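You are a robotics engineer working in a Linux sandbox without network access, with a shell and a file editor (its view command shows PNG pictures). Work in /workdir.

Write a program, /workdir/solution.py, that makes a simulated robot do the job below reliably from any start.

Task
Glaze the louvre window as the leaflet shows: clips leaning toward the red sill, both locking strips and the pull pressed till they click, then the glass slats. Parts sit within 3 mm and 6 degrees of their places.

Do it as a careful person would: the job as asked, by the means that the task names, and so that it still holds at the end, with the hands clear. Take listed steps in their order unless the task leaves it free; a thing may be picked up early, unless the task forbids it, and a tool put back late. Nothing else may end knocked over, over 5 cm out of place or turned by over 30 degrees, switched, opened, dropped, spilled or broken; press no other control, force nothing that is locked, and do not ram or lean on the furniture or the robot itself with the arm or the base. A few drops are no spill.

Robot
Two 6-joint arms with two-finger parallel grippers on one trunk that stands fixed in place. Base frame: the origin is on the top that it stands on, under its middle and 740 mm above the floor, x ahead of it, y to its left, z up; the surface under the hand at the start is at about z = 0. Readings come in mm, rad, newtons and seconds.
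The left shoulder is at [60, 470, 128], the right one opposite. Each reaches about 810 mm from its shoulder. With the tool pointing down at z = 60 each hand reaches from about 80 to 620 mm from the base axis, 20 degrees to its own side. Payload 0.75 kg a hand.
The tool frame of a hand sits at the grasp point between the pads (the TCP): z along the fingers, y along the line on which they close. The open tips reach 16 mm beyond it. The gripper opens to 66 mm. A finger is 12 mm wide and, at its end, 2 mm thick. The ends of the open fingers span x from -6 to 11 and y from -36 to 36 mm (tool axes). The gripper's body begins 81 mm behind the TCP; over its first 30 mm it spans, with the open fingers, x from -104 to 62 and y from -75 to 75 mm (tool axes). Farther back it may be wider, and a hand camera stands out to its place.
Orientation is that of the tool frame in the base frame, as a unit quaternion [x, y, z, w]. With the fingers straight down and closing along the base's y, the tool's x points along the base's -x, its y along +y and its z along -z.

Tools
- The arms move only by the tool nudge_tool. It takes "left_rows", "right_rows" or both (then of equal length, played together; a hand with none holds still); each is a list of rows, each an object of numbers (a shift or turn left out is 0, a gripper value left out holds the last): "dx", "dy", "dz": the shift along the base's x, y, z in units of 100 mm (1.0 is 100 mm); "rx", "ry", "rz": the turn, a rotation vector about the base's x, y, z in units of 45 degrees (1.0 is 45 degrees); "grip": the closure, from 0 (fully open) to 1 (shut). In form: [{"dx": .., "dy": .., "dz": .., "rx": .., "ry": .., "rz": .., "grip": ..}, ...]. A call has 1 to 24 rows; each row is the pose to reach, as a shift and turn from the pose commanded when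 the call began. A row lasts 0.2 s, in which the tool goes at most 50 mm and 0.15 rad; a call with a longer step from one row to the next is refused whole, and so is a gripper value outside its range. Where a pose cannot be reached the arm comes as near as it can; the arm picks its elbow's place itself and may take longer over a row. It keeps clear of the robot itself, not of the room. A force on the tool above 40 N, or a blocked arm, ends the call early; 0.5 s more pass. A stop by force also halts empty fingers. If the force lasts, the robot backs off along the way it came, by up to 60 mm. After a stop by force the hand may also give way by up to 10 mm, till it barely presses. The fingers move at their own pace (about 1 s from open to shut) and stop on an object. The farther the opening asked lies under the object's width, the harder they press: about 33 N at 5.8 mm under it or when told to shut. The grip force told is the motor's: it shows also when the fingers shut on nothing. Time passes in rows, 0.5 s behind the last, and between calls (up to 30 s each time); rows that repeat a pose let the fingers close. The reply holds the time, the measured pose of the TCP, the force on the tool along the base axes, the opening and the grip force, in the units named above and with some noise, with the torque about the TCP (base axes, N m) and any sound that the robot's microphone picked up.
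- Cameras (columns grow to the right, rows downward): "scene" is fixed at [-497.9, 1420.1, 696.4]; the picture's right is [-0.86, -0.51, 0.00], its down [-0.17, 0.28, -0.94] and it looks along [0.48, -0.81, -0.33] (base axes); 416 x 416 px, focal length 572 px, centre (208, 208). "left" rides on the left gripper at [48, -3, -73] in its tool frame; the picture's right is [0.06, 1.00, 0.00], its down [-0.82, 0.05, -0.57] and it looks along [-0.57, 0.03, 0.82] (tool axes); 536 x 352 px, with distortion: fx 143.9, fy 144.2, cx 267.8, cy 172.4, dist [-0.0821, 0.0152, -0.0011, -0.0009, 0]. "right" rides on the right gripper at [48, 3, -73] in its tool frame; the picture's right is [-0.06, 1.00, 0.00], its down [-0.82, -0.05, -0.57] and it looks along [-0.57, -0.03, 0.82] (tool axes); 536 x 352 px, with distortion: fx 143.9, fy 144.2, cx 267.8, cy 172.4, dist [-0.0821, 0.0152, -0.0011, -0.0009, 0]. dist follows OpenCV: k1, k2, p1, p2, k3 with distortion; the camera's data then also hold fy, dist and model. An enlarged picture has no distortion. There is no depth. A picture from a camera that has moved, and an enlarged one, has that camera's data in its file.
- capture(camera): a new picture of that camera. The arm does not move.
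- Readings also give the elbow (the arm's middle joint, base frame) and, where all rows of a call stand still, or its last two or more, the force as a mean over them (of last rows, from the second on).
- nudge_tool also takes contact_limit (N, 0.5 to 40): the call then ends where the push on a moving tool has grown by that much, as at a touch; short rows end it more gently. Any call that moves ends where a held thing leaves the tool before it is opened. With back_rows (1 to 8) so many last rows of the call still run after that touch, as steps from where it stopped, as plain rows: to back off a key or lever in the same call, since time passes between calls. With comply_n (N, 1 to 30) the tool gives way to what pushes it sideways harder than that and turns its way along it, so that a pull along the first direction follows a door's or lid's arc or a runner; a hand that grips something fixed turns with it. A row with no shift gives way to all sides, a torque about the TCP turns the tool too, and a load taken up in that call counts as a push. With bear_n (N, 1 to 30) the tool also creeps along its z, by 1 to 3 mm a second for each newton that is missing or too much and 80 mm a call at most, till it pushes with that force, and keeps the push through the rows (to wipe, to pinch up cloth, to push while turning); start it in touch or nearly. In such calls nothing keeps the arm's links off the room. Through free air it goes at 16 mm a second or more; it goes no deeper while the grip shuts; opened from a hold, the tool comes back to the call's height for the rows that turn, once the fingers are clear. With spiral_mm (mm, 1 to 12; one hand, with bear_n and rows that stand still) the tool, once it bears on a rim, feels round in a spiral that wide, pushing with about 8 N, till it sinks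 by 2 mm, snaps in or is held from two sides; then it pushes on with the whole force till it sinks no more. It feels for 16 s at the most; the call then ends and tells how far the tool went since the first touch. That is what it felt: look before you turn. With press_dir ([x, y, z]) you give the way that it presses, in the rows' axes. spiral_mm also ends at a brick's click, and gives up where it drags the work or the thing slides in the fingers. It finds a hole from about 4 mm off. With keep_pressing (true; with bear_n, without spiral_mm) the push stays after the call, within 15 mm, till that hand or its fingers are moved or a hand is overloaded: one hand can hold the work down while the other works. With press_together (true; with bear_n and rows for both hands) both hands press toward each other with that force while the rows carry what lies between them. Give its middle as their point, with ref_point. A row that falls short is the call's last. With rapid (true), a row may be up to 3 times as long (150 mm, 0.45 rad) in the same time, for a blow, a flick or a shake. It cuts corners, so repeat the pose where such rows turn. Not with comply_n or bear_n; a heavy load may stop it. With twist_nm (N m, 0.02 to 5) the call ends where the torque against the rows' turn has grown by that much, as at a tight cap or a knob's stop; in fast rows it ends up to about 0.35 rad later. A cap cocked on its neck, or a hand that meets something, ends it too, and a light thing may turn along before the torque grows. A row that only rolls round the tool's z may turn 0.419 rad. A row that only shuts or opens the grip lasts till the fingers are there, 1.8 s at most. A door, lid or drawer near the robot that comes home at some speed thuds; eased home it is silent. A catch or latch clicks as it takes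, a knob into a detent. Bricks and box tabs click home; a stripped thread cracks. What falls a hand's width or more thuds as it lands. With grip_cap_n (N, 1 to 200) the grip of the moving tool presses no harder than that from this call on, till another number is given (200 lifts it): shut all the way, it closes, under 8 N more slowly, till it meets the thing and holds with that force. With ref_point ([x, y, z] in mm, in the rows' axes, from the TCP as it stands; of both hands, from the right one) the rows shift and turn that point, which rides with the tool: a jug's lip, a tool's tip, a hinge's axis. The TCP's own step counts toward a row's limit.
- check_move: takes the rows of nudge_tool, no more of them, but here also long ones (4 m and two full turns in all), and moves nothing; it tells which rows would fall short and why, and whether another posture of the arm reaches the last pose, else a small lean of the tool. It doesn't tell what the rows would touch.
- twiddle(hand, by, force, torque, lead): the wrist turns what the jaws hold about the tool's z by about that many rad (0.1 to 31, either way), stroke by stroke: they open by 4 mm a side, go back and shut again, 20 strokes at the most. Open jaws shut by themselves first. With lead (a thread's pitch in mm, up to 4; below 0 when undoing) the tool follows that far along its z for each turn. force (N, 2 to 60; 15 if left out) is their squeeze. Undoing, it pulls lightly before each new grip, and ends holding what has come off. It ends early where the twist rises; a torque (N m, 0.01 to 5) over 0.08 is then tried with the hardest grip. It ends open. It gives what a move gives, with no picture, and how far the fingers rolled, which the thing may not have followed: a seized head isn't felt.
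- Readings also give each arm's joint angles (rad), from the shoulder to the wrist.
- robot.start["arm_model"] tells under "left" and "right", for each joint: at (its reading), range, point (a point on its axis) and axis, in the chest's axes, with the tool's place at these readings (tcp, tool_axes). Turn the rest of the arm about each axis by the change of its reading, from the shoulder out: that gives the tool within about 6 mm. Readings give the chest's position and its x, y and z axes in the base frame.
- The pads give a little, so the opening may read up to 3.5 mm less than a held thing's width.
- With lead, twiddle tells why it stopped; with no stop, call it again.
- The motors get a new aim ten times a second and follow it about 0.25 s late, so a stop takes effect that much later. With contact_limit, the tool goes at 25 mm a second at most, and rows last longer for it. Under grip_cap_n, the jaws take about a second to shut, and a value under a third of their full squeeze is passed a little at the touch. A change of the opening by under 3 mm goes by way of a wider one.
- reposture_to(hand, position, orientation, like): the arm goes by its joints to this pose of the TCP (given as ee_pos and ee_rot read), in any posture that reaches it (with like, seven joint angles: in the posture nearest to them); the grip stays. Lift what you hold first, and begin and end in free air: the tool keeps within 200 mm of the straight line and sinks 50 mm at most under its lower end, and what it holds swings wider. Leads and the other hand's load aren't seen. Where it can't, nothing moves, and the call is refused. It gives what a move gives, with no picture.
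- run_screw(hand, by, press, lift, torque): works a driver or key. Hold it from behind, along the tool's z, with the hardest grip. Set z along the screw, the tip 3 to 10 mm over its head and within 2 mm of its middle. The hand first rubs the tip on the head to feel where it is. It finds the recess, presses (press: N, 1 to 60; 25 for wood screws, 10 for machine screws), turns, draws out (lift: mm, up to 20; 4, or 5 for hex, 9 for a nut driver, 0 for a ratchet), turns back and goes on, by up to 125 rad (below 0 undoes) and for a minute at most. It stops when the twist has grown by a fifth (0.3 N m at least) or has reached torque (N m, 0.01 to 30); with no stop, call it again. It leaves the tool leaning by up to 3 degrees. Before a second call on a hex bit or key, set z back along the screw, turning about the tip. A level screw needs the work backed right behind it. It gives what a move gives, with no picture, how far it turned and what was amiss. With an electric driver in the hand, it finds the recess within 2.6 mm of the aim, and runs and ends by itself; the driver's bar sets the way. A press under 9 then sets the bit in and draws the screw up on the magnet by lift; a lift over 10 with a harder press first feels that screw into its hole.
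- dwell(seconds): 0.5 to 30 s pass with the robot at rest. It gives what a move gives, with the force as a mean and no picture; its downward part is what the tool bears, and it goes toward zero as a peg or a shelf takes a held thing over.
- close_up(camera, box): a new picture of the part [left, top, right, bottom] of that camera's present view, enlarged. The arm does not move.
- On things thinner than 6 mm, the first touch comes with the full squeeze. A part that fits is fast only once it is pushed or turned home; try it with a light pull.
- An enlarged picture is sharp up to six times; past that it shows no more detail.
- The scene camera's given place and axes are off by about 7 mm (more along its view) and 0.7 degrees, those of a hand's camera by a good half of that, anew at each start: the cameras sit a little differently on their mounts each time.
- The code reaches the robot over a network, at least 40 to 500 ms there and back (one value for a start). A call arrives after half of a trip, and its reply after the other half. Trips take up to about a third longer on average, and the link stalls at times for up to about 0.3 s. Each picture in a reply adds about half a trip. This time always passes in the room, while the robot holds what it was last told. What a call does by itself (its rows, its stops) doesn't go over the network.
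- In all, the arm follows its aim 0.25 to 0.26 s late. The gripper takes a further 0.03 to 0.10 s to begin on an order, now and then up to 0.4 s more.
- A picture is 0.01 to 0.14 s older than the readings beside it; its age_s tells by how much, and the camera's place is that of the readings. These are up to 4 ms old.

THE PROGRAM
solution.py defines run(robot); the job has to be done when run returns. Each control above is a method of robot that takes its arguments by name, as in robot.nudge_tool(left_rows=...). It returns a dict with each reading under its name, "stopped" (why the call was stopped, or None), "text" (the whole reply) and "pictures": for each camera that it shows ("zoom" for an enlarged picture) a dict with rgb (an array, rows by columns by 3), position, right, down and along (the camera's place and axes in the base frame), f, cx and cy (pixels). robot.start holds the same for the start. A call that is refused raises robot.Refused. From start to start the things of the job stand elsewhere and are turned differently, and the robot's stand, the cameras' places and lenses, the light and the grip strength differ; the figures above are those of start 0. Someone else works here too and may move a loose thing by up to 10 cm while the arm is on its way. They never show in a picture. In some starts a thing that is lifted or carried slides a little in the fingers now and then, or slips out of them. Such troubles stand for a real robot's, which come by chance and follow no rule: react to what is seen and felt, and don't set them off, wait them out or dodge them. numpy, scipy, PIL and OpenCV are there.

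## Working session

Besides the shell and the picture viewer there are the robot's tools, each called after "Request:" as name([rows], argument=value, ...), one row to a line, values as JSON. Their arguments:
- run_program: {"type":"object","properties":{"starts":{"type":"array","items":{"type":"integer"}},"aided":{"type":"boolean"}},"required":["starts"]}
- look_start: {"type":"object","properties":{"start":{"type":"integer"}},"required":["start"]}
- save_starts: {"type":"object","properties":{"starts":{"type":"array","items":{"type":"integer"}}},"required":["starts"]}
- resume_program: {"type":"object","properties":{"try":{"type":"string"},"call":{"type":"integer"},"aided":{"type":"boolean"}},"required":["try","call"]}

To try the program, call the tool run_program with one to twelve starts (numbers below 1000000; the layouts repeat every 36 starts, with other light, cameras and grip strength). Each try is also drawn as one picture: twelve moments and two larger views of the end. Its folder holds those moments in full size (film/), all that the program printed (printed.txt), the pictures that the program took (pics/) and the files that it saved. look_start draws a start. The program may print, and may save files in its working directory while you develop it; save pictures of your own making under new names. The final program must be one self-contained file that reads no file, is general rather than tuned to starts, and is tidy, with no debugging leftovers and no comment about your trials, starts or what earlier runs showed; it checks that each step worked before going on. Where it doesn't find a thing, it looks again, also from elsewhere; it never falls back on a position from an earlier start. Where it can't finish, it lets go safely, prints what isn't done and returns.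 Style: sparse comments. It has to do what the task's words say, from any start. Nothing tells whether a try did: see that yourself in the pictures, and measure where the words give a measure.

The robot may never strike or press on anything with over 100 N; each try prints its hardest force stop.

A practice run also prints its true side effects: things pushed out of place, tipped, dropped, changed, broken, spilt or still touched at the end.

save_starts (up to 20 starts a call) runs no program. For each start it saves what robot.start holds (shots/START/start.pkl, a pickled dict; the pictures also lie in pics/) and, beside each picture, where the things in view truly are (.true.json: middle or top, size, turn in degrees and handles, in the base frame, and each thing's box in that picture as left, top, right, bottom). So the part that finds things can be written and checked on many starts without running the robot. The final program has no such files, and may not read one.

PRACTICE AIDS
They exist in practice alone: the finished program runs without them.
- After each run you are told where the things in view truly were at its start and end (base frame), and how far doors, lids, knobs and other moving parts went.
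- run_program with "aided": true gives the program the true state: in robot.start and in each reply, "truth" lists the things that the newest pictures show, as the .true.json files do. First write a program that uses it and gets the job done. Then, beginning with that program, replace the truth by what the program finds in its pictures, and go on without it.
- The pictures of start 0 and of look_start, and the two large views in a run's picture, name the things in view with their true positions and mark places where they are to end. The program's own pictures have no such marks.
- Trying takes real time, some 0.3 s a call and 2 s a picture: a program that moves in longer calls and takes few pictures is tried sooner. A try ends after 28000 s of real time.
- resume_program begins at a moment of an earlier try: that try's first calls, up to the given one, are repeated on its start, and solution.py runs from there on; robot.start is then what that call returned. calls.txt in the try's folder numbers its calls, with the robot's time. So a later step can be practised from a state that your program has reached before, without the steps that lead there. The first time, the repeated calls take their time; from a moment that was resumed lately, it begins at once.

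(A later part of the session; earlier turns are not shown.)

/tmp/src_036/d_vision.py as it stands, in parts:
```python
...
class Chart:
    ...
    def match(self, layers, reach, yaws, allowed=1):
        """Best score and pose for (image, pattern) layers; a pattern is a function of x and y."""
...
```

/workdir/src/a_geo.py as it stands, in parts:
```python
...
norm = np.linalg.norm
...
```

Request:
run_program(starts=[165,166,167,168,169,170,173,174,175,187])

```text
start 165: the program ran to its end; ended at 1225 s after 511 calls; force stops 0; side effects: none; picture: runs/036_start165/film.png
truly, at the start (base frame, mm): louvre window frame middle [379.0, 85.0, 20.0], turned -89.0 degrees; slat clip middle [562.0, -378.0, 11.0], turned 52.0 degrees; slat clip middle [86.0, -115.0, 11.0], turned -145.0 degrees; slat clip middle [475.0, -257.0, 11.0], turned -100.0 degrees; slat clip middle [348.0, -297.0, 24.0], turned -28.0 degrees; slat clip middle [351.0, -438.0, 11.0], turned -68.0 degrees; slat clip middle [281.0, -369.0, 13.0], turned 119.0 degrees; glass slat middle [255.0, 415.0, 51.0], turned -90.0 degrees; glass slat middle [315.0, 415.0, 51.0], turned -90.0 degrees; glass slat middle [375.0, 415.0, 51.0], turned -90.0 degrees; locking strip middle [355.0, -108.0, 16.0], turned -90.0 degrees; locking strip middle [355.0, -162.0, 16.0], turned -90.0 degrees; brass pull middle [602.0, -140.0, 18.0], turned 130.0 degrees; leaflet middle [667.0, 159.0, 133.0], turned -91.0 degrees
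truly, at the end (base frame, mm): louvre window frame middle [379.0, 84.0, 20.0], turned -89.0 degrees; slat clip middle [388.0, 204.0, 52.0], turned -90.0 degrees; slat clip middle [313.0, 203.0, 52.0], turned -90.0 degrees; slat clip middle [463.0, 204.0, 52.0], turned -90.0 degrees; slat clip middle [315.0, -35.0, 52.0], turned -89.0 degrees; slat clip middle [390.0, -34.0, 52.0], turned -89.0 degrees; slat clip middle [465.0, -34.0, 52.0], turned -89.0 degrees; glass slat middle [307.0, 84.0, 63.0], turned -89.0 degrees; glass slat middle [382.0, 85.0, 63.0], turned 91.0 degrees; glass slat middle [457.0, 85.0, 63.0], turned -89.0 degrees; locking strip middle [386.0, -50.0, 42.0], turned 91.0 degrees; locking strip middle [384.0, 218.0, 42.0], turned 91.0 degrees; brass pull middle [256.0, 83.0, 49.0], turned 150.0 degrees
The window is glazed.

start 166: the program ran to its end; ended at 1205 s after 580 calls; force stops 0; side effects: none; picture: runs/036_start166/film.png
truly, at the start (base frame, mm): louvre window frame middle [375.0, 125.0, 20.0], turned -178.0 degrees; slat clip middle [553.0, -270.0, 11.0], turned -147.0 degrees; slat clip middle [573.0, -215.0, 11.0], turned 53.0 degrees; slat clip middle [273.0, -295.0, 14.0], turned -139.0 degrees; slat clip middle [312.0, -239.0, 37.0], turned 140.0 degrees; slat clip middle [456.0, -399.0, 11.0], turned 71.0 degrees; glass slat middle [255.0, 415.0, 51.0], turned -90.0 degrees; glass slat middle [315.0, 415.0, 51.0], turned -90.0 degrees; glass slat middle [375.0, 415.0, 51.0], turned -90.0 degrees; locking strip middle [193.0, -103.0, 14.0], turned 93.0 degrees; locking strip middle [355.0, -162.0, 16.0], turned -90.0 degrees; brass pull middle [296.0, -404.0, 18.0], turned -96.0 degrees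; leaflet middle [688.0, 133.0, 133.0], turned -90.0 degrees
truly, at the end (base frame, mm): louvre window frame middle [376.0, 124.0, 20.0], turned -178.0 degrees; slat clip middle [495.0, 119.0, 52.0], turned -178.0 degrees; slat clip middle [492.0, 193.0, 52.0], turned -178.0 degrees; slat clip middle [498.0, 44.0, 52.0], turned -178.0 degrees; slat clip middle [255.0, 184.0, 52.0], turned -178.0 degrees; slat clip middle [258.0, 109.0, 52.0], turned -178.0 degrees; slat clip middle [261.0, 34.0, 52.0], turned -178.0 degrees; glass slat middle [373.0, 196.0, 63.0], turned 2.0 degrees; glass slat middle [376.0, 121.0, 63.0], turned -178.0 degrees; glass slat middle [379.0, 46.0, 63.0], turned -178.0 degrees; locking strip middle [242.0, 112.0, 42.0], turned -177.0 degrees; locking strip middle [510.0, 123.0, 42.0], turned 2.0 degrees; brass pull middle [371.0, 247.0, 49.0], turned 94.0 degrees
The window is glazed.

start 167: the program ran to its end; ended at 1043 s after 494 calls; force stops 0; side effects: none; picture: runs/036_start167/film.png
truly, at the start (base frame, mm): louvre window frame middle [264.0, 140.0, 20.0], turned -175.0 degrees; slat clip middle [299.0, -393.0, 11.0], turned 4.0 degrees; slat clip middle [404.0, -341.0, 11.0], turned 0.0 degrees; slat clip middle [214.0, -227.0, 14.0], turned -80.0 degrees; slat clip middle [107.0, -350.0, 11.0], turned -43.0 degrees; slat clip middle [131.0, -158.0, 11.0], turned 70.0 degrees; slat clip middle [489.0, -32.0, 13.0], turned 152.0 degrees; glass slat middle [205.0, 465.0, 51.0], turned -90.0 degrees; glass slat middle [265.0, 465.0, 51.0], turned -90.0 degrees; glass slat middle [325.0, 465.0, 51.0], turned -90.0 degrees; locking strip middle [305.0, -58.0, 16.0], turned -90.0 degrees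; locking strip middle [442.0, -97.0, 14.0], turned -90.0 degrees; brass pull middle [262.0, -126.0, 18.0], turned -142.0 degrees; leaflet middle [566.0, 223.0, 133.0], turned -86.0 degrees
truly, at the end (base frame, mm): louvre window frame middle [264.0, 139.0, 20.0], turned -175.0 degrees; slat clip middle [377.0, 214.0, 52.0], turned -175.0 degrees; slat clip middle [384.0, 140.0, 52.0], turned -175.0 degrees; slat clip middle [391.0, 65.0, 52.0], turned -175.0 degrees; slat clip middle [154.0, 43.0, 52.0], turned -175.0 degrees; slat clip middle [140.0, 192.0, 52.0], turned -175.0 degrees; slat clip middle [147.0, 118.0, 52.0], turned -175.0 degrees; glass slat middle [258.0, 211.0, 63.0], turned -175.0 degrees; glass slat middle [265.0, 136.0, 63.0], turned -175.0 degrees; glass slat middle [272.0, 61.0, 63.0], turned -175.0 degrees; locking strip middle [398.0, 145.0, 42.0], turned -175.0 degrees; locking strip middle [132.0, 120.0, 42.0], turned 5.0 degrees; brass pull middle [253.0, 261.0, 49.0], turned 153.0 degrees; leaflet middle [566.0, 223.0, 133.0], turned -86.0 degrees
The window is glazed.

start 168: the program ran to its end; ended at 1042 s after 504 calls; force stops 0; side effects: none; picture: runs/036_start168/film.png
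truly, at the start (base frame, mm): louvre window frame middle [334.0, 149.0, 20.0], turned -86.0 degrees; slat clip middle [357.0, -374.0, 11.0], turned 12.0 degrees; slat clip middle [90.0, -79.0, 11.0], turned 112.0 degrees; slat clip middle [473.0, -254.0, 11.0], turned 60.0 degrees; slat clip middle [155.0, -246.0, 12.0], turned 93.0 degrees; slat clip middle [413.0, -218.0, 13.0], turned 108.0 degrees; slat clip middle [497.0, -70.0, 11.0], turned 144.0 degrees; glass slat middle [205.0, 465.0, 51.0], turned -90.0 degrees; glass slat middle [265.0, 465.0, 51.0], turned -90.0 degrees; glass slat middle [325.0, 465.0, 51.0], turned -90.0 degrees; locking strip middle [305.0, -58.0, 16.0], turned -90.0 degrees; locking strip middle [305.0, -112.0, 16.0], turned -90.0 degrees; brass pull middle [286.0, -207.0, 21.0], turned 147.0 degrees; leaflet middle [615.0, 168.0, 133.0], turned -90.0 degrees
truly, at the end (base frame, mm): louvre window frame middle [335.0, 149.0, 20.0], turned -86.0 degrees; slat clip middle [412.0, 273.0, 52.0], turned -86.0 degrees; slat clip middle [262.0, 262.0, 52.0], turned -86.0 degrees; slat clip middle [337.0, 268.0, 52.0], turned -86.0 degrees; slat clip middle [279.0, 25.0, 52.0], turned -86.0 degrees; slat clip middle [428.0, 36.0, 52.0], turned -86.0 degrees; slat clip middle [353.0, 31.0, 52.0], turned -86.0 degrees; glass slat middle [263.0, 143.0, 63.0], turned 94.0 degrees; glass slat middle [338.0, 149.0, 63.0], turned 94.0 degrees; glass slat middle [413.0, 154.0, 63.0], turned 94.0 degrees; locking strip middle [332.0, 283.0, 42.0], turned -86.0 degrees; locking strip middle [350.0, 15.0, 42.0], turned -86.0 degrees; brass pull middle [212.0, 140.0, 49.0], turned 102.0 degrees
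The window is glazed.

start 169: the program ran to its end; ended at 1100 s after 551 calls; force stops 0; side effects: none; picture: runs/036_start169/film.png
truly, at the start (base frame, mm): louvre window frame middle [292.0, 146.0, 20.0], turned -87.0 degrees; slat clip middle [395.0, -353.0, 11.0], turned 174.0 degrees; slat clip middle [549.0, -262.0, 11.0], turned 83.0 degrees; slat clip middle [144.0, -150.0, 11.0], turned -10.0 degrees; slat clip middle [325.0, -393.0, 11.0], turned 34.0 degrees; slat clip middle [273.0, -153.0, 13.0], turned -79.0 degrees; slat clip middle [136.0, -309.0, 11.0], turned 28.0 degrees; glass slat middle [255.0, 465.0, 51.0], turned -90.0 degrees; glass slat middle [315.0, 465.0, 51.0], turned -90.0 degrees; glass slat middle [375.0, 465.0, 51.0], turned -90.0 degrees; locking strip middle [355.0, -58.0, 16.0], turned -90.0 degrees; locking strip middle [355.0, -112.0, 16.0], turned -90.0 degrees; brass pull middle [598.0, -224.0, 18.0], turned -68.0 degrees; leaflet middle [622.0, 254.0, 133.0], turned -97.0 degrees
truly, at the end (base frame, mm): louvre window frame middle [292.0, 147.0, 20.0], turned -88.0 degrees; slat clip middle [298.0, 267.0, 52.0], turned -88.0 degrees; slat clip middle [223.0, 264.0, 52.0], turned -88.0 degrees; slat clip middle [373.0, 270.0, 52.0], turned -88.0 degrees; slat clip middle [232.0, 26.0, 52.0], turned -88.0 degrees; slat clip middle [382.0, 32.0, 52.0], turned -88.0 degrees; glass slat middle [220.0, 145.0, 63.0], turned 92.0 degrees; glass slat middle [295.0, 148.0, 63.0], turned 92.0 degrees; glass slat middle [370.0, 151.0, 63.0], turned 92.0 degrees; locking strip middle [293.0, 282.0, 42.0], turned -88.0 degrees; locking strip middle [304.0, 14.0, 42.0], turned 92.0 degrees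; brass pull middle [170.0, 143.0, 49.0], turned -38.0 degrees
The window is glazed.

start 170: the program ran to its end; ended at 1943 s after 952 calls; force stops 0; side effects: none; picture: runs/036_start170/film.png
truly, at the start (base frame, mm): louvre window frame middle [374.0, 106.0, 20.0], turned 170.0 degrees; slat clip middle [353.0, -382.0, 11.0], turned -45.0 degrees; slat clip middle [540.0, -169.0, 11.0], turned -107.0 degrees; slat clip middle [88.0, -166.0, 11.0], turned 178.0 degrees; slat clip middle [289.0, -420.0, 11.0], turned 67.0 degrees; slat clip middle [465.0, -322.0, 11.0], turned 163.0 degrees; slat clip middle [609.0, -317.0, 11.0], turned 97.0 degrees; glass slat middle [255.0, 415.0, 51.0], turned -90.0 degrees; glass slat middle [315.0, 415.0, 51.0], turned -90.0 degrees; glass slat middle [375.0, 415.0, 51.0], turned -90.0 degrees; locking strip middle [355.0, -108.0, 16.0], turned -90.0 degrees; locking strip middle [355.0, -162.0, 16.0], turned -90.0 degrees; brass pull middle [480.0, -259.0, 18.0], turned -172.0 degrees; leaflet middle [689.0, 154.0, 133.0], turned -90.0 degrees
truly, at the end (base frame, mm): louvre window frame middle [376.0, 106.0, 20.0], turned 170.0 degrees; slat clip middle [505.0, 149.0, 52.0], turned 169.0 degrees; slat clip middle [491.0, 75.0, 52.0], turned 170.0 degrees; slat clip middle [478.0, 1.0, 52.0], turned 170.0 degrees; slat clip middle [257.0, 117.0, 52.0], turned 170.0 degrees; slat clip middle [270.0, 191.0, 52.0], turned 170.0 degrees; slat clip middle [244.0, 43.0, 52.0], turned 170.0 degrees; glass slat middle [399.0, 185.0, 77.0], turned -174.0 degrees; glass slat middle [376.0, 103.0, 63.0], turned 170.0 degrees; glass slat middle [363.0, 29.0, 63.0], turned 170.0 degrees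; locking strip middle [507.0, 77.0, 42.0], turned -10.0 degrees; locking strip middle [243.0, 123.0, 42.0], turned -10.0 degrees; brass pull middle [397.0, 227.0, 49.0], turned -19.0 degrees
Stopped: no slat is in sight. Not fitted: slat

start 173: the program ran to its end; ended at 1071 s after 555 calls; force stops 0; side effects: none; picture: runs/036_start173/film.png
truly, at the start (base frame, mm): louvre window frame middle [375.0, 101.0, 20.0], turned -96.0 degrees; slat clip middle [520.0, -122.0, 11.0], turned -161.0 degrees; slat clip middle [99.0, 22.0, 11.0], turned -25.0 degrees; slat clip middle [322.0, -428.0, 11.0], turned -101.0 degrees; slat clip middle [358.0, -104.0, 11.0], turned 97.0 degrees; slat clip middle [520.0, -286.0, 11.0], turned 156.0 degrees; slat clip middle [449.0, -203.0, 24.0], turned 175.0 degrees; glass slat middle [255.0, 415.0, 51.0], turned -90.0 degrees; glass slat middle [315.0, 415.0, 51.0], turned -90.0 degrees; glass slat middle [375.0, 415.0, 51.0], turned -90.0 degrees; locking strip middle [97.0, -200.0, 10.0], turned -154.0 degrees; locking strip middle [355.0, -162.0, 16.0], turned -90.0 degrees; brass pull middle [580.0, -169.0, 18.0], turned 53.0 degrees; leaflet middle [670.0, 89.0, 133.0], turned -89.0 degrees
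truly, at the end (base frame, mm): louvre window frame middle [378.0, 97.0, 20.0], turned -96.0 degrees; slat clip middle [474.0, 207.0, 52.0], turned -96.0 degrees; slat clip middle [325.0, 222.0, 52.0], turned -95.0 degrees; slat clip middle [400.0, 214.0, 52.0], turned -96.0 degrees; slat clip middle [301.0, -15.0, 52.0], turned -96.0 degrees; slat clip middle [451.0, -30.0, 52.0], turned -96.0 degrees; slat clip middle [376.0, -22.0, 52.0], turned -96.0 degrees; glass slat middle [306.0, 104.0, 63.0], turned -96.0 degrees; glass slat middle [380.0, 97.0, 63.0], turned -96.0 degrees; glass slat middle [455.0, 89.0, 63.0], turned 84.0 degrees; locking strip middle [397.0, 230.0, 42.0], turned -96.0 degrees; locking strip middle [370.0, -37.0, 42.0], turned 84.0 degrees; brass pull middle [256.0, 110.0, 49.0], turned 111.0 degrees
The window is glazed.

start 174: the program ran to its end; ended at 1073 s after 515 calls; force stops 0; side effects: none; picture: runs/036_start174/film.png
truly, at the start (base frame, mm): louvre window frame middle [301.0, 114.0, 20.0], turned -85.0 degrees; slat clip middle [351.0, -427.0, 11.0], turned 61.0 degrees; slat clip middle [136.0, -200.0, 11.0], turned -53.0 degrees; slat clip middle [484.0, -44.0, 11.0], turned -72.0 degrees; slat clip middle [362.0, -322.0, 13.0], turned 16.0 degrees; slat clip middle [517.0, -302.0, 11.0], turned 59.0 degrees; slat clip middle [555.0, -201.0, 11.0], turned 11.0 degrees; glass slat middle [255.0, 415.0, 51.0], turned -90.0 degrees; glass slat middle [315.0, 415.0, 51.0], turned -90.0 degrees; glass slat middle [375.0, 415.0, 51.0], turned -90.0 degrees; locking strip middle [220.0, -111.0, 15.0], turned 90.0 degrees; locking strip middle [355.0, -162.0, 16.0], turned -90.0 degrees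; brass pull middle [454.0, -406.0, 18.0], turned 92.0 degrees; leaflet middle [685.0, 109.0, 133.0], turned -89.0 degrees
truly, at the end (base frame, mm): louvre window frame middle [301.0, 114.0, 20.0], turned -85.0 degrees; slat clip middle [226.0, 227.0, 52.0], turned -85.0 degrees; slat clip middle [301.0, 234.0, 52.0], turned -85.0 degrees; slat clip middle [376.0, 240.0, 52.0], turned -85.0 degrees; slat clip middle [247.0, -10.0, 52.0], turned -85.0 degrees; slat clip middle [321.0, -3.0, 52.0], turned -85.0 degrees; slat clip middle [396.0, 3.0, 52.0], turned -85.0 degrees; glass slat middle [229.0, 108.0, 63.0], turned -85.0 degrees; glass slat middle [304.0, 114.0, 63.0], turned 95.0 degrees; glass slat middle [378.0, 121.0, 63.0], turned -85.0 degrees; locking strip middle [296.0, 248.0, 42.0], turned -85.0 degrees; locking strip middle [319.0, -19.0, 42.0], turned 95.0 degrees; brass pull middle [179.0, 104.0, 49.0], turned -50.0 degrees
The window is glazed.

start 175: the program ran to its end; ended at 1118 s after 529 calls; force stops 0; side effects: none; picture: runs/036_start175/film.png
truly, at the start (base frame, mm): louvre window frame middle [361.0, 96.0, 20.0], turned -90.0 degrees; slat clip middle [135.0, 144.0, 11.0], turned -104.0 degrees; slat clip middle [378.0, -445.0, 11.0], turned 38.0 degrees; slat clip middle [79.0, -170.0, 11.0], turned -74.0 degrees; slat clip middle [128.0, -277.0, 11.0], turned 138.0 degrees; slat clip middle [542.0, -192.0, 11.0], turned -12.0 degrees; slat clip middle [313.0, -304.0, 14.0], turned -39.0 degrees; glass slat middle [255.0, 415.0, 51.0], turned -90.0 degrees; glass slat middle [315.0, 415.0, 51.0], turned -90.0 degrees; glass slat middle [375.0, 415.0, 51.0], turned -90.0 degrees; locking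 strip middle [355.0, -108.0, 16.0], turned -90.0 degrees; locking strip middle [355.0, -162.0, 16.0], turned -90.0 degrees; brass pull middle [276.0, -372.0, 18.0], turned 110.0 degrees; leaflet middle [665.0, 208.0, 133.0], turned -88.0 degrees
truly, at the end (base frame, mm): louvre window frame middle [362.0, 96.0, 20.0], turned -90.0 degrees; slat clip middle [297.0, 216.0, 52.0], turned -91.0 degrees; slat clip middle [447.0, 215.0, 52.0], turned -90.0 degrees; slat clip middle [372.0, 215.0, 52.0], turned -90.0 degrees; slat clip middle [296.0, -22.0, 52.0], turned -90.0 degrees; slat clip middle [371.0, -23.0, 52.0], turned -90.0 degrees; slat clip middle [446.0, -23.0, 52.0], turned -90.0 degrees; glass slat middle [289.0, 97.0, 63.0], turned 90.0 degrees; glass slat middle [364.0, 96.0, 63.0], turned 90.0 degrees; glass slat middle [439.0, 96.0, 63.0], turned -90.0 degrees; locking strip middle [367.0, -38.0, 42.0], turned 90.0 degrees; locking strip middle [368.0, 230.0, 42.0], turned 90.0 degrees; brass pull middle [239.0, 96.0, 49.0], turned 141.0 degrees
The window is glazed.

start 187: the program ran to its end; ended at 1634 s after 816 calls; force stops 0; side effects: none; picture: runs/036_start187/film.png
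truly, at the start (base frame, mm): louvre window frame middle [385.0, 2.0, 20.0], turned -95.0 degrees; slat clip middle [161.0, -342.0, 11.0], turned -118.0 degrees; slat clip middle [45.0, -89.0, 11.0], turned -152.0 degrees; slat clip middle [485.0, -393.0, 11.0], turned -153.0 degrees; slat clip middle [428.0, -509.0, 11.0], turned 91.0 degrees; slat clip middle [261.0, -462.0, 13.0], turned 103.0 degrees; slat clip middle [525.0, -302.0, 11.0], turned -133.0 degrees; glass slat middle [255.0, 315.0, 51.0], turned -90.0 degrees; glass slat middle [315.0, 315.0, 51.0], turned -90.0 degrees; glass slat middle [375.0, 315.0, 51.0], turned -90.0 degrees; locking strip middle [355.0, -208.0, 16.0], turned -90.0 degrees; locking strip middle [253.0, -279.0, 16.0], turned -93.0 degrees; brass pull middle [334.0, -451.0, 18.0], turned 102.0 degrees; leaflet middle [676.0, -65.0, 133.0], turned -85.0 degrees
truly, at the end (base frame, mm): louvre window frame middle [385.0, 2.0, 20.0], turned -95.0 degrees; slat clip middle [481.0, 113.0, 52.0], turned -95.0 degrees; slat clip middle [331.0, 126.0, 52.0], turned -95.0 degrees; slat clip middle [406.0, 119.0, 52.0], turned -95.0 degrees; slat clip middle [310.0, -111.0, 52.0], turned -95.0 degrees; slat clip middle [460.0, -124.0, 52.0], turned -95.0 degrees; slat clip middle [385.0, -118.0, 52.0], turned -95.0 degrees; glass slat middle [313.0, 8.0, 63.0], turned -95.0 degrees; glass slat middle [388.0, 1.0, 63.0], turned 85.0 degrees; glass slat middle [463.0, -5.0, 63.0], turned -95.0 degrees; locking strip middle [403.0, 135.0, 42.0], turned -95.0 degrees; locking strip middle [380.0, -132.0, 42.0], turned -95.0 degrees; brass pull middle [263.0, 13.0, 49.0], turned -130.0 degrees
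The window is glazed.
```

```bash
cd /workdir; for s in 165 166 167 168 169 170 173 174 175 187; do echo "== $s"; grep -E '^!!' runs/036_start$s/log.txt | sort | uniq -c | cut -c1-120; done; L=runs/036_start170/log.txt; n=$(grep -n 'mark k11' $L | cut -d: -f1); tail -n +$n $L | cut -c1-170 | head -120
```

```text
== 165
== 166
      1 !!  the left arm does not reach
      1 !!  the pull had to be moved into the open
      2 !!  the strip is upside down
== 167
      2 !!  the black clip had to be moved into the open
      1 !!  the white clip is not where it was
== 168
== 169
      1 !!  the black clip had to be moved into the open
      2 !!  the fingers met something at the black clip
== 170
     14 !!  no slat is in sight
      1 !!  the fingers reach too far round the strip
      1 !!  the left arm stopped: stopped in row 23 (left hand): the held thing left the tool; the commanded pose is now
      1 !!  the pull had to be moved into the open
      1 !!  the slat is not where it was
      1 !!  the strip was not held so that it could go in
== 173
== 174
      1 !!  the black clip is not made out in the hand
== 175
      1 !!  no free path for the right arm
== 187
      1 !!  the fingers reach too far round the strip
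      1 !!  the left arm does not reach
      1 !!  the left arm stopped: stopped in row 7 (left hand): the held thing left the tool; the commanded pose is now 
      4 !!  the strip had to be moved into the open
      4 !!  the strip is not where it was
      1 !!  the strip is upside down
      2 !!  the strip was not held so that it could go in
      1 !!  the white clip had to be moved into the open
      1 !!  the white clip is not made out in the hand
== mark k11 call 503
> fill #503 t1000 cpu90 11
> pick #503 t1000 cpu90
> locate #503 t1000 cpu90 ('slat', [258.0, 415.0, 53.0])
   seek slat 0.98 [256.6 414.6  52.7] tilt 0 low 7.5 pic 124
   plan 0.0 left [ 0.  0. 27.] [-0.  0. -1.] 5 18
   #511 l approach w17.9 z123.9 miss [-0.4 -0.2 -0.7] [-0.1  0.   0.1] F [ 8. -1.  2.]
   fit approach slat q 0.90 d [-0.54  0.13 -0.26] [-0.05 -0.49  0.04] pic 126
   #513 l grasp w17.9 z102.3 miss [-0.1 -0.2 -1.1] [-0.2  0.  -0.1] F [0. 1. 3.]
   #514 l settle w17.9 z94.4 miss [ 0.7 -0.  -0. ] [-0.  -0.1 -0. ] F [ 0. -0.  4.]
   #515 l grasp w17.9 z79.8 miss [ 0.3 -0.3  0.4] [0.  0.2 0. ] F [ 1. -2.  4.]
   width 4.5 of 5.0
   #517 l back_off w4.5 z147.8 miss [-0.3 -1.  -1.2] [-0.   0.2 -0. ] F [ 1.  2. -9.]
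> bring #517 t1027 cpu91
   bring left [0.]
> insert #517 t1027 cpu91 left 11
   sight left True 0.79 [ 0.34  0.48 -1.06 -0.05 -0.27 -0.17]
   #521 l insert w4.5 z153.2 miss [-0.2 -0.4  0.2] [0.  0.4 0. ] F [1. 0. 3.]
> watch #521 t1036 cpu92 right ('slat', [401.0, 234.0, 155.0])
   sight left True 0.60 [-0.55 -1.24 -0.09 -0.17  0.06  0.12]
   sight right True 0.63 [ 0.15  1.49 -0.76 -0.11 -0.09  0.02]
   fit check_grip slat q 0.26 d [ 0.43 -2.62 -3.7 ] [0.6  0.14 0.05] pic 129
   fit check_grip slat q 0.85 d [ -0.91  -9.58 -15.07] [-0.03  0.2  -0.  ] pic 131
   tips [[0.3, 0.0, 58.6], [0.3, 0.4, 61.3]]
   #525 l enter_slat w4.5 z174.8 miss [-0.3  1.2 -1.4] [-0.3 -0.  -0.1] F [11. -4. -1.]
   #526 l settle w4.5 z170.7 miss [-0.3 -0.5 -0.4] [-0.3  0.1  0.1] F [1. 1. 2.]
   #527 nudge_tool | stopped in row 23 (left hand): the held thing left the tool; the commanded pose is now the measured one | stopped in row 23 (left hand): the held thi
!!  the left arm stopped: stopped in row 23 (left hand): the held thing left the tool; the commanded pose is now the measured one
> recover #529 t1052 cpu93
   #532 l back_off w8.0 z179.4 miss [-0.4  0.9  1.1] [ 0.4 -0.2 -0.1] F [-10.   2.  -4.]
> search #532 t1057 cpu93 ('slat', [392.0, 209.0, 123.0])
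   find slat 0.18 0.50 [392. 192.  50.]
> pick #537 t1066 cpu95
> locate #537 t1066 cpu95 ('slat', [392.0, 192.0, 50.0])
   seek slat 0.22 [395.2 189.   50.9] tilt 3 low 4.6 pic 133
> search #541 t1075 cpu96 ('slat', [392.0, 192.0, 50.0])
   find slat 0.41 0.24 [418. 164.  51.]
   find slat 0.62 0.15 [417. 190.  52.]
   find slat 0.16 0.29 [452. 239.  49.]
!!  the slat is not where it was
> recover #545 t1082 cpu99
> pick #546 t1087 cpu99
   find slat 0.79 0.33 [ 775. -436.   50.]
   find slat 0.77 0.36 [ 775. -124.   54.]
   find slat 0.63 0.24 [770. 530.  51.]
   find slat 0.49 0.29 [406. 177.  51.]
!!  no slat is in sight
> recover #573 t1136 cpu107
> pick #574 t1145 cpu107
   find slat 0.77 0.31 [ 776. -146.   53.]
   find slat 0.78 0.31 [ 777. -472.   53.]
   find slat 0.74 0.22 [773. 542.  52.]
   find slat 0.47 0.17 [382. 185.  52.]
!!  no slat is in sight
> recover #602 t1197 cpu115
> pick #603 t1206 cpu115
   find slat 0.82 0.29 [ 776. -429.   54.]
   find slat 0.76 0.37 [ 776. -122.   54.]
   find slat 0.64 0.32 [774. 479.  51.]
   find slat 0.50 0.23 [389. 182.  51.]
!!  no slat is in sight
> recover #631 t1259 cpu122
> pick #632 t1267 cpu122
   find slat 0.80 0.22 [ 773. -181.   51.]
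   find slat 0.80 0.32 [ 775. -457.   51.]
   find slat 0.73 0.32 [774. 489.  50.]
   find slat 0.50 0.23 [396. 184.  51.]
!!  no slat is in sight
> recover #660 t1320 cpu129
> pick #661 t1328 cpu129
   find slat 0.83 0.17 [ 775. -428.   52.]
   find slat 0.80 0.25 [ 773. -179.   51.]
   find slat 0.72 0.34 [773. 491.  51.]
   find slat 0.49 0.27 [385. 186.  51.]
!!  no slat is in sight
> recover #689 t1380 cpu136
> pick #690 t1389 cpu136
   find slat 0.83 0.22 [ 773. -179.   51.]
   find slat 0.78 0.34 [ 776. -441.   50.]
   find slat 0.67 0.32 [774. 490.  51.]
   find slat 0.44 0.24 [386. 183.  51.]
!!  no slat is in sight
> recover #718 t1442 cpu143
> pick #719 t1450 cpu143
   find slat 0.81 0.31 [ 776. -166.   54.]
   find slat 0.77 0.29 [ 778. -438.   52.]
   find slat 0.75 0.30 [775. 480.  51.]
   find slat 0.52 0.28 [433. 176.  50.]
!!  no slat is in sight
> recover #747 t1502 cpu150
> pick #748 t1511 cpu150
   find slat 0.81 0.29 [ 776. -146.   54.]
   find slat 0.75 0.27 [ 778. -440.   52.]
   find slat 0.72 0.39 [774. 511.  51.]
   find slat 0.49 0.25 [391. 182.  51.]
!!  no slat is in sight
> recover #776 t1563 cpu158
> pick #777 t1572 cpu158
   find slat 0.80 0.20 [ 774. -182.   51.]
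   find slat 0.82 0.33 [ 775. -388.   51.]
   find slat 0.76 0.36 [774. 452.  52.]
   find slat 0.49 0.21 [396. 182.  51.]
!!  no slat is in sight
> recover #805 t1625 cpu164
> pick #806 t1633 cpu164
   find slat 0.81 0.35 [ 776. -172.   54.]
   find slat 0.78 0.20 [ 775. -436.   51.]
   find slat 0.67 0.29 [774. 488.  51.]
   find slat 0.50 0.21 [392. 183.  51.]
!!  no slat is in sight
> recover #834 t1685 cpu172
> pick #835 t1694 cpu172
   find slat 0.80 0.32 [ 776. -436.   54.]
   find slat 0.77 0.33 [ 776. -230.   53.]
   find slat 0.73 0.31 [773. 499.  50.]
   find slat 0.51 0.22 [396. 183.  50.]
!!  no slat is in sight
> recover #863 t1746 cpu179
> pick #864 t1755 cpu179
   find slat 0.80 0.37 [ 776. -146.   54.]
```

View /workdir/runs/036_start170/film.png

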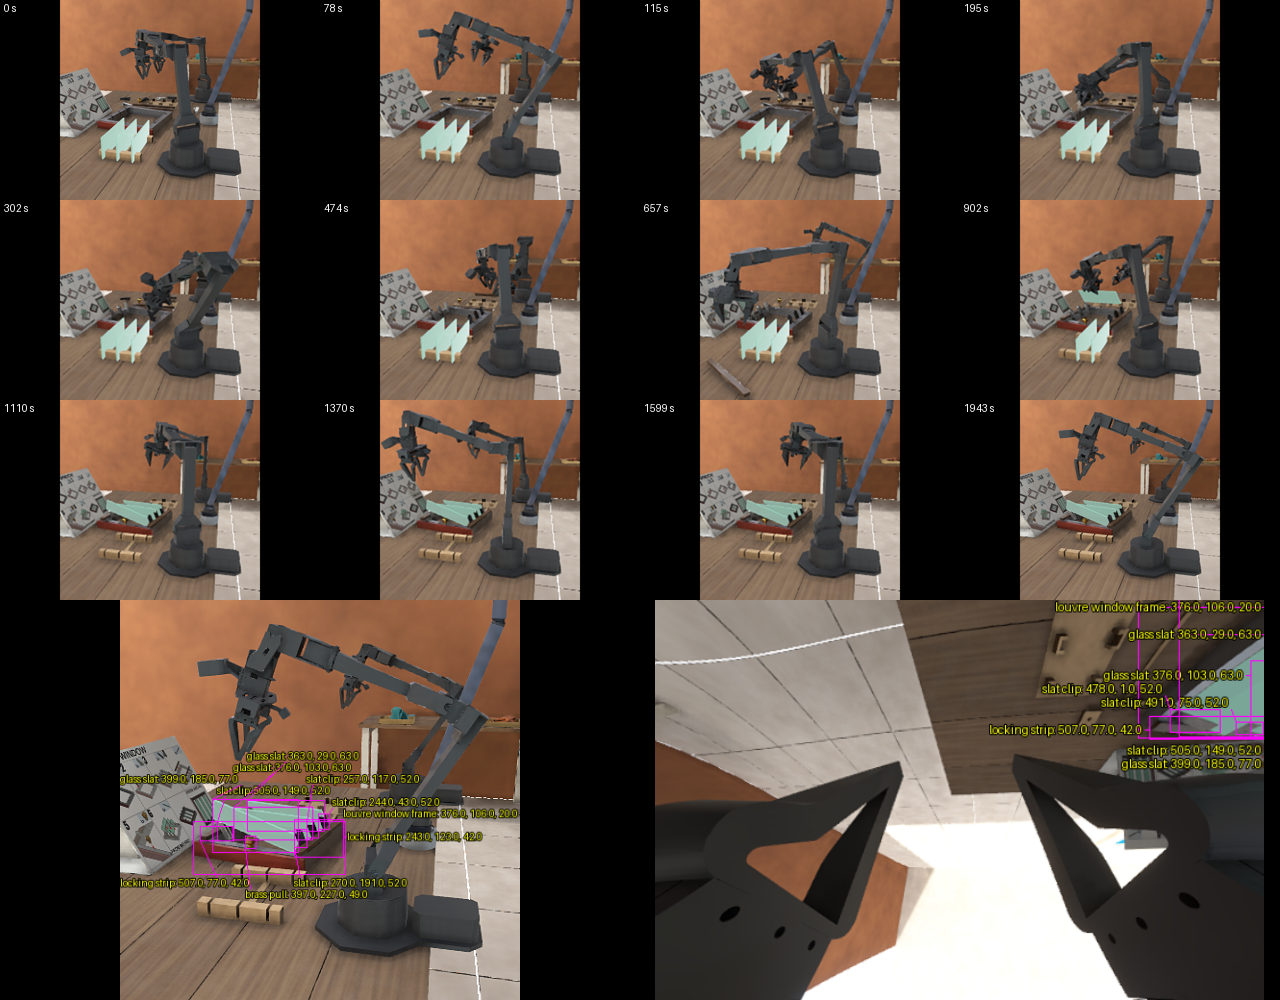

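```bash
cd /workdir; grep -H -E '^!!.*(left the tool|slipped)' runs/02[1-9]*/log.txt runs/03*/log.txt | cut -c1-150; python3 - <<'EOF'
import re,glob,numpy as np
for f in sorted(glob.glob('runs/02[2-7]_*/log.txt')+glob.glob('runs/03[46]_*/log.txt')):
    out=[]
    for i,l in enumerate(open(f)):
        m=re.match(r'\s+fit check_grip (.*) q ([\d.]+) d \[(.*?)\] \[(.*?)\]',l)
        if m and float(m[2])>.62:
            d=np.array(m[3].split(),float); r=np.array(m[4].split(),float)
            if np.linalg.norm(d)>6: out.append('%s L%d %.0fmm(%s) %.0fdeg'%(m[1],i+1,np.linalg.norm(d),d.round().astype(int),np.linalg.norm(r)))
        m=re.match(r'\s+examine ([\d.]+) \[(.*?)\]',l)
        if m and float(m[1])>.62:
            d=np.array(m[2].split(),float)
            if np.linalg.norm(d[:3])>6: out.append('EX L%d %.0fmm %.0fdeg'%(i+1,np.linalg.norm(d[:3]),np.linalg.norm(d[3:])))
    if out: print(f[5:-8],'; '.join(out))
EOF
```

```text
runs/022_start42/log.txt:!!  the left arm stopped: stopped in row 1 (right hand): the held thing left the tool; the commanded pose is now the measured
runs/027_start123/log.txt:!!  the right arm stopped: stopped in row 1 (left hand): the held thing left the tool; the commanded pose is now the measure
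runs/036_start170/log.txt:!!  the left arm stopped: stopped in row 23 (left hand): the held thing left the tool; the commanded pose is now the measure
runs/036_start187/log.txt:!!  the left arm stopped: stopped in row 7 (left hand): the held thing left the tool; the commanded pose is now the measured
022_start41 white clip L38 6mm([ 4  1 -5]) 3deg; slat L472 9mm([-4 -5 -6]) 2deg; slat L550 6mm([-4 -5  1]) 5deg; slat L618 8mm([-3 -7  3]) 5deg
024_start78 EX L1013 6mm 11deg; EX L1093 11mm 1deg
024_start83 EX L590 11mm 8deg
024_start87 white clip L47 9mm([ 2  0 -9]) 2deg
024_start91 EX L170 6mm 4deg; EX L255 23mm 25deg
027_start114 strip L405 8mm([0 7 3]) 3deg
027_start118 white clip L83 8mm([ 2 -4 -6]) 4deg
027_start126 black clip L293 6mm([-1  3 -6]) 2deg; slat L622 9mm([-7  2 -4]) 1deg
027_start135 EX L95 8mm 2deg
034_start152 slat L442 6mm([ 3  4 -4]) 2deg
034_start158 EX L290 9mm 3deg
034_start160 white clip L176 8mm([ 3  0 -7]) 0deg
036_start167 slat L476 7mm([ 3 -3 -5]) 1deg
036_start170 slat L580 18mm([ -1 -10 -15]) 0deg
036_start173 slat L586 6mm([ 5  0 -4]) 2deg; slat L608 7mm([-2  1  6]) 2deg
036_start187 white clip L170 8mm([ 4  1 -7]) 3deg; strip L627 8mm([ 7 -1  2]) 2deg
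```

```bash
cd /workdir; L=runs/036_start187/log.txt; a=$(grep -n 'mark k6' $L | cut -d: -f1); b=$(grep -n 'mark k8' $L | cut -d: -f1); sed -n "${a},${b}p" $L | grep -E '^(!!|END|> |   (seek|bring|plan|snatch|examine|find|width|tips))|heard' | cut -c1-150
```

```text
> fill #295 t579 cpu65 6
> pick #295 t579 cpu66
> locate #295 t579 cpu66 ('strip', [354.0, -207.0, 15.0])
   seek strip 0.69 [ 335.2 -209.    14.5] tilt 3 low 4.1 pic 75
   plan 7.1 right [ 0. 16.  7.] [-0.   -0.77 -0.64] 21 34
!!  the strip is not where it was
> recover #304 t602 cpu69
> pick #306 t606 cpu69
> locate #306 t606 cpu70 ('strip', [252.0, -278.0, 16.0])
   seek strip 0.94 [ 250.4 -280.4   15.3] tilt 2 low 0.5 pic 81
   plan 8.3 right [-0.  6.  8.] [ 0.    0.64 -0.77] 21 34
   width 20.2 of 21.0
> bring #319 t630 cpu72
   bring right [ inf 7.77]
> hand_over #319 t630 cpu72 right
   width 20.0 of 21.0
   bring left [1.5]
> insert #334 t663 cpu73 left 6
> watch #338 t675 cpu73 right ('strip', [399.0, 135.0, 119.0])
   tips [[0.5, 1.7, 22.7], [1.1, 1.6, 20.1]]
!!  the fingers reach too far round the strip
> recover #341 t679 cpu74
   examine 0.93 [-0.25 -3.73  2.02  0.21 -0.79 -0.06] pic 89
> bring #346 t689 cpu75
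   bring left [11.37   inf  9.98]
> lay_down #346 t689 cpu75 left
!!  the strip was not held so that it could go in
> recover #352 t708 cpu76
> pick #353 t710 cpu76
> locate #353 t710 cpu77 ('strip', [437.0, 499.0, 15.0])
   seek strip 0.60 [433.  501.8   8.7] tilt 175 low -2.8 pic 91
   seek strip 0.58 [487.6 484.3  27. ] tilt 28 low 16.9 pic 93
> search #361 t726 cpu81 ('strip', [437.0, 499.0, 15.0])
   find strip 0.41 0.88 [439. 506.   9.]
!!  the strip is not where it was
> recover #365 t732 cpu82
> pick #366 t735 cpu83
> locate #366 t735 cpu83 ('strip', [438.0, 505.0, 9.0])
   seek strip 0.80 [444.2 513.1  11.6] tilt 93 low 0.7 pic 95
   plan 11.7 left [-3. 24.  6.] [-1. -0.  0.] 12 25
   width 11.1 of 12.0
> bring #379 t758 cpu85
   bring left [  inf   inf 10.44]
> hand_over #379 t758 cpu86 left
   width 20.2 of 21.0
   bring right [ inf 9.09]
> hand_over #391 t783 cpu86 right
   width 20.0 of 21.0
   bring left [1.66]
> insert #403 t808 cpu87 left 6
> watch #406 t816 cpu87 right ('strip', [400.0, 132.0, 121.0])
!!  the strip is upside down
> watch #409 t821 cpu88 right ('strip', [399.0, 135.0, 58.0])
   tips [[0.1, -2.3, 39.1], [0.1, -2.3, 43.1]]
!!  the left arm does not reach
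> recover #412 t827 cpu89
   examine 0.88 [ 0.68 -0.64 -4.87  0.25 -6.61  0.69] pic 109
> bring #418 t840 cpu90
   bring left [inf inf inf]
> lay_down #418 t840 cpu90 left
!!  the strip was not held so that it could go in
> recover #424 t860 cpu91
> pick #425 t862 cpu91
> locate #425 t862 cpu92 ('strip', [335.0, -209.0, 14.0])
   seek strip 0.96 [ 354.2 -209.4   16.5] tilt 1 low 6.0 pic 111
   plan 8.7 right [ 0. 58.  7.] [-0.   -0.87 -0.5 ] 21 34
   width 20.0 of 21.0
> bring #439 t889 cpu94
   bring right [ inf 7.07]
> hand_over #439 t889 cpu94 right
   width 20.0 of 21.0
   bring left [1.28]
> insert #454 t924 cpu95 left 6
> watch #458 t935 cpu95 right ('strip', [401.0, 134.0, 119.0])
   tips [[0.7, -4.3, 15.2], [0.3, -4.3, 18.7]]
   tips [[-0.0, 0.1, 2.5], [-1.0, 0.1, 4.3]]
> lock #473 t954 cpu96
> press #473 t954 cpu96 ('strip', [402.0, 134.0, 41.0])
   #479 nudge_tool | None | heard: snap
> inspect #480 t973 cpu96 ('strip', [402.0, 134.0, 41.0])
END 6 0.83 off 1.9 apart 2.8 turned 2.5 [ 1.74  0.06 -0.83  0.01 -2.48  0.19] 1 pic 121
> fill #484 t980 cpu97 7
> pick #484 t980 cpu97
> locate #484 t980 cpu97 ('strip', [376.0, 645.0, 17.0])
   seek strip 0.62 [376.8 645.9  14.8] tilt 164 low 2.2 pic 123
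   seek strip 0.76 [375.3 642.    6.8] tilt 177 low -5.4 pic 125
   plan inf
   snatch -0.0 left [-0. -7.  4.] [ 0.02 -0.05 -1.  ] 21.0 33.0
   width 20.0 of 21.0
> lay_down #503 t1016 cpu101 left
!!  the strip had to be moved into the open
> recover #507 t1027 cpu101
> pick #508 t1029 cpu102
> locate #508 t1029 cpu102 ('strip', [432.0, 588.0, 19.0])
   seek strip 0.67 [431.3 590.1  11.5] tilt 178 low -0.5 pic 129
   plan 6.3 left [-0. -8.  4.] [0.   0.34 0.94] 21 34
   width 20.2 of 21.0
> bring #523 t1058 cpu104
   bring left [ inf 5.82]
> hand_over #523 t1058 cpu104 left
!!  the left arm stopped: stopped in row 7 (left hand): the held thing left the tool; the commanded pose is now the measured one
> recover #526 t1063 cpu105
> search #528 t1065 cpu105 ('strip', [440.0, 589.0, 206.0])
   find strip 0.27 0.64 [462. 583.  24.]
> pick #532 t1075 cpu107
> locate #532 t1075 cpu107 ('strip', [462.0, 583.0, 26.0])
   seek strip 0.62 [461.8 592.1   5.9] tilt 88 low -5.7 pic 133
   seek strip 0.78 [450.  595.3   4.7] tilt 88 low -8.1 pic 135
   plan inf
   snatch -0.7 left [ -2. -11.   6.] [ 0.03 -0.01 -1.  ] 16.0 28.0
   width 11.1 of 16.0
> lay_down #550 t1113 cpu111 left
!!  the strip had to be moved into the open
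> recover #554 t1122 cpu112
> pick #555 t1124 cpu112
> locate #555 t1124 cpu112 ('strip', [443.0, 518.0, 13.0])
   seek strip 0.77 [444.  520.3   8.8] tilt 90 low -1.9 pic 139
   plan 7.1 left [  3. -24.   6.] [ 1. -0.  0.] 12 25
!!  the strip is not where it was
> recover #563 t1138 cpu113
> pick #565 t1142 cpu113
> locate #565 t1142 cpu114 ('strip', [443.0, 519.0, 11.0])
   seek strip 0.03 [440.5 517.9  16.5] tilt 0 low 6.6 pic 145
> search #569 t1148 cpu115 ('strip', [443.0, 519.0, 11.0])
   find strip 0.45 0.86 [492. 589.   9.]
!!  the strip is not where it was
> recover #573 t1154 cpu116
> pick #574 t1157 cpu116
> locate #574 t1157 cpu116 ('strip', [493.0, 591.0, 9.0])
   seek strip 0.81 [487.1 584.4   8.1] tilt 39 low -0.9 pic 147
   plan inf
   snatch -0.8 left [ -0. -12.   6.] [ 0.06 -0.02 -1.  ] 24.0 36.0
   width 11.1 of 24.0
> lay_down #588 t1186 cpu119 left
!!  the strip had to be moved into the open
> recover #593 t1201 cpu119
> pick #594 t1202 cpu119
> locate #594 t1202 cpu120 ('strip', [422.0, 625.0, 12.0])
   seek strip 0.83 [414.1 621.5   6.4] tilt 89 low -6.3 pic 151
   plan inf
   snatch -1.5 left [3. 3. 6.] [ 0.02  0.   -1.  ] 13.0 25.0
   width 11.1 of 13.0
> lay_down #608 t1229 cpu122 left
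!!  the strip had to be moved into the open
> recover #612 t1238 cpu122
> pick #613 t1240 cpu122
> locate #613 t1240 cpu123 ('strip', [437.0, 547.0, 13.0])
   seek strip 0.85 [438.5 548.5   9.2] tilt 88 low -1.5 pic 155
   plan 7.2 left [ -3. -24.   6.] [-1. -0. -0.] 12 25
   width 11.1 of 12.0
> bring #627 t1263 cpu124
   bring left [ inf 5.97]
> hand_over #627 t1263 cpu124 left
   width 20.0 of 21.0
   bring right [1.12]
> insert #641 t1294 cpu124 right 7
> watch #645 t1303 cpu125 left ('strip', [377.0, -133.0, 121.0])
   tips [[0.3, 7.9, 20.0], [0.6, 7.9, 22.3]]
   tips [[2.2, 0.1, 1.7], [-1.1, 0.1, 4.2]]
> lock #659 t1322 cpu126
> press #659 t1322 cpu126 ('strip', [377.0, -134.0, 40.0])
   #664 nudge_tool | None | heard: snap
> inspect #665 t1338 cpu126 ('strip', [377.0, -134.0, 40.0])
END 7 0.86 off 0.3 apart 1.2 turned 1.0 [-0.09 -0.18  0.23  0.31 -1.   -0.12] 2 pic 167
```

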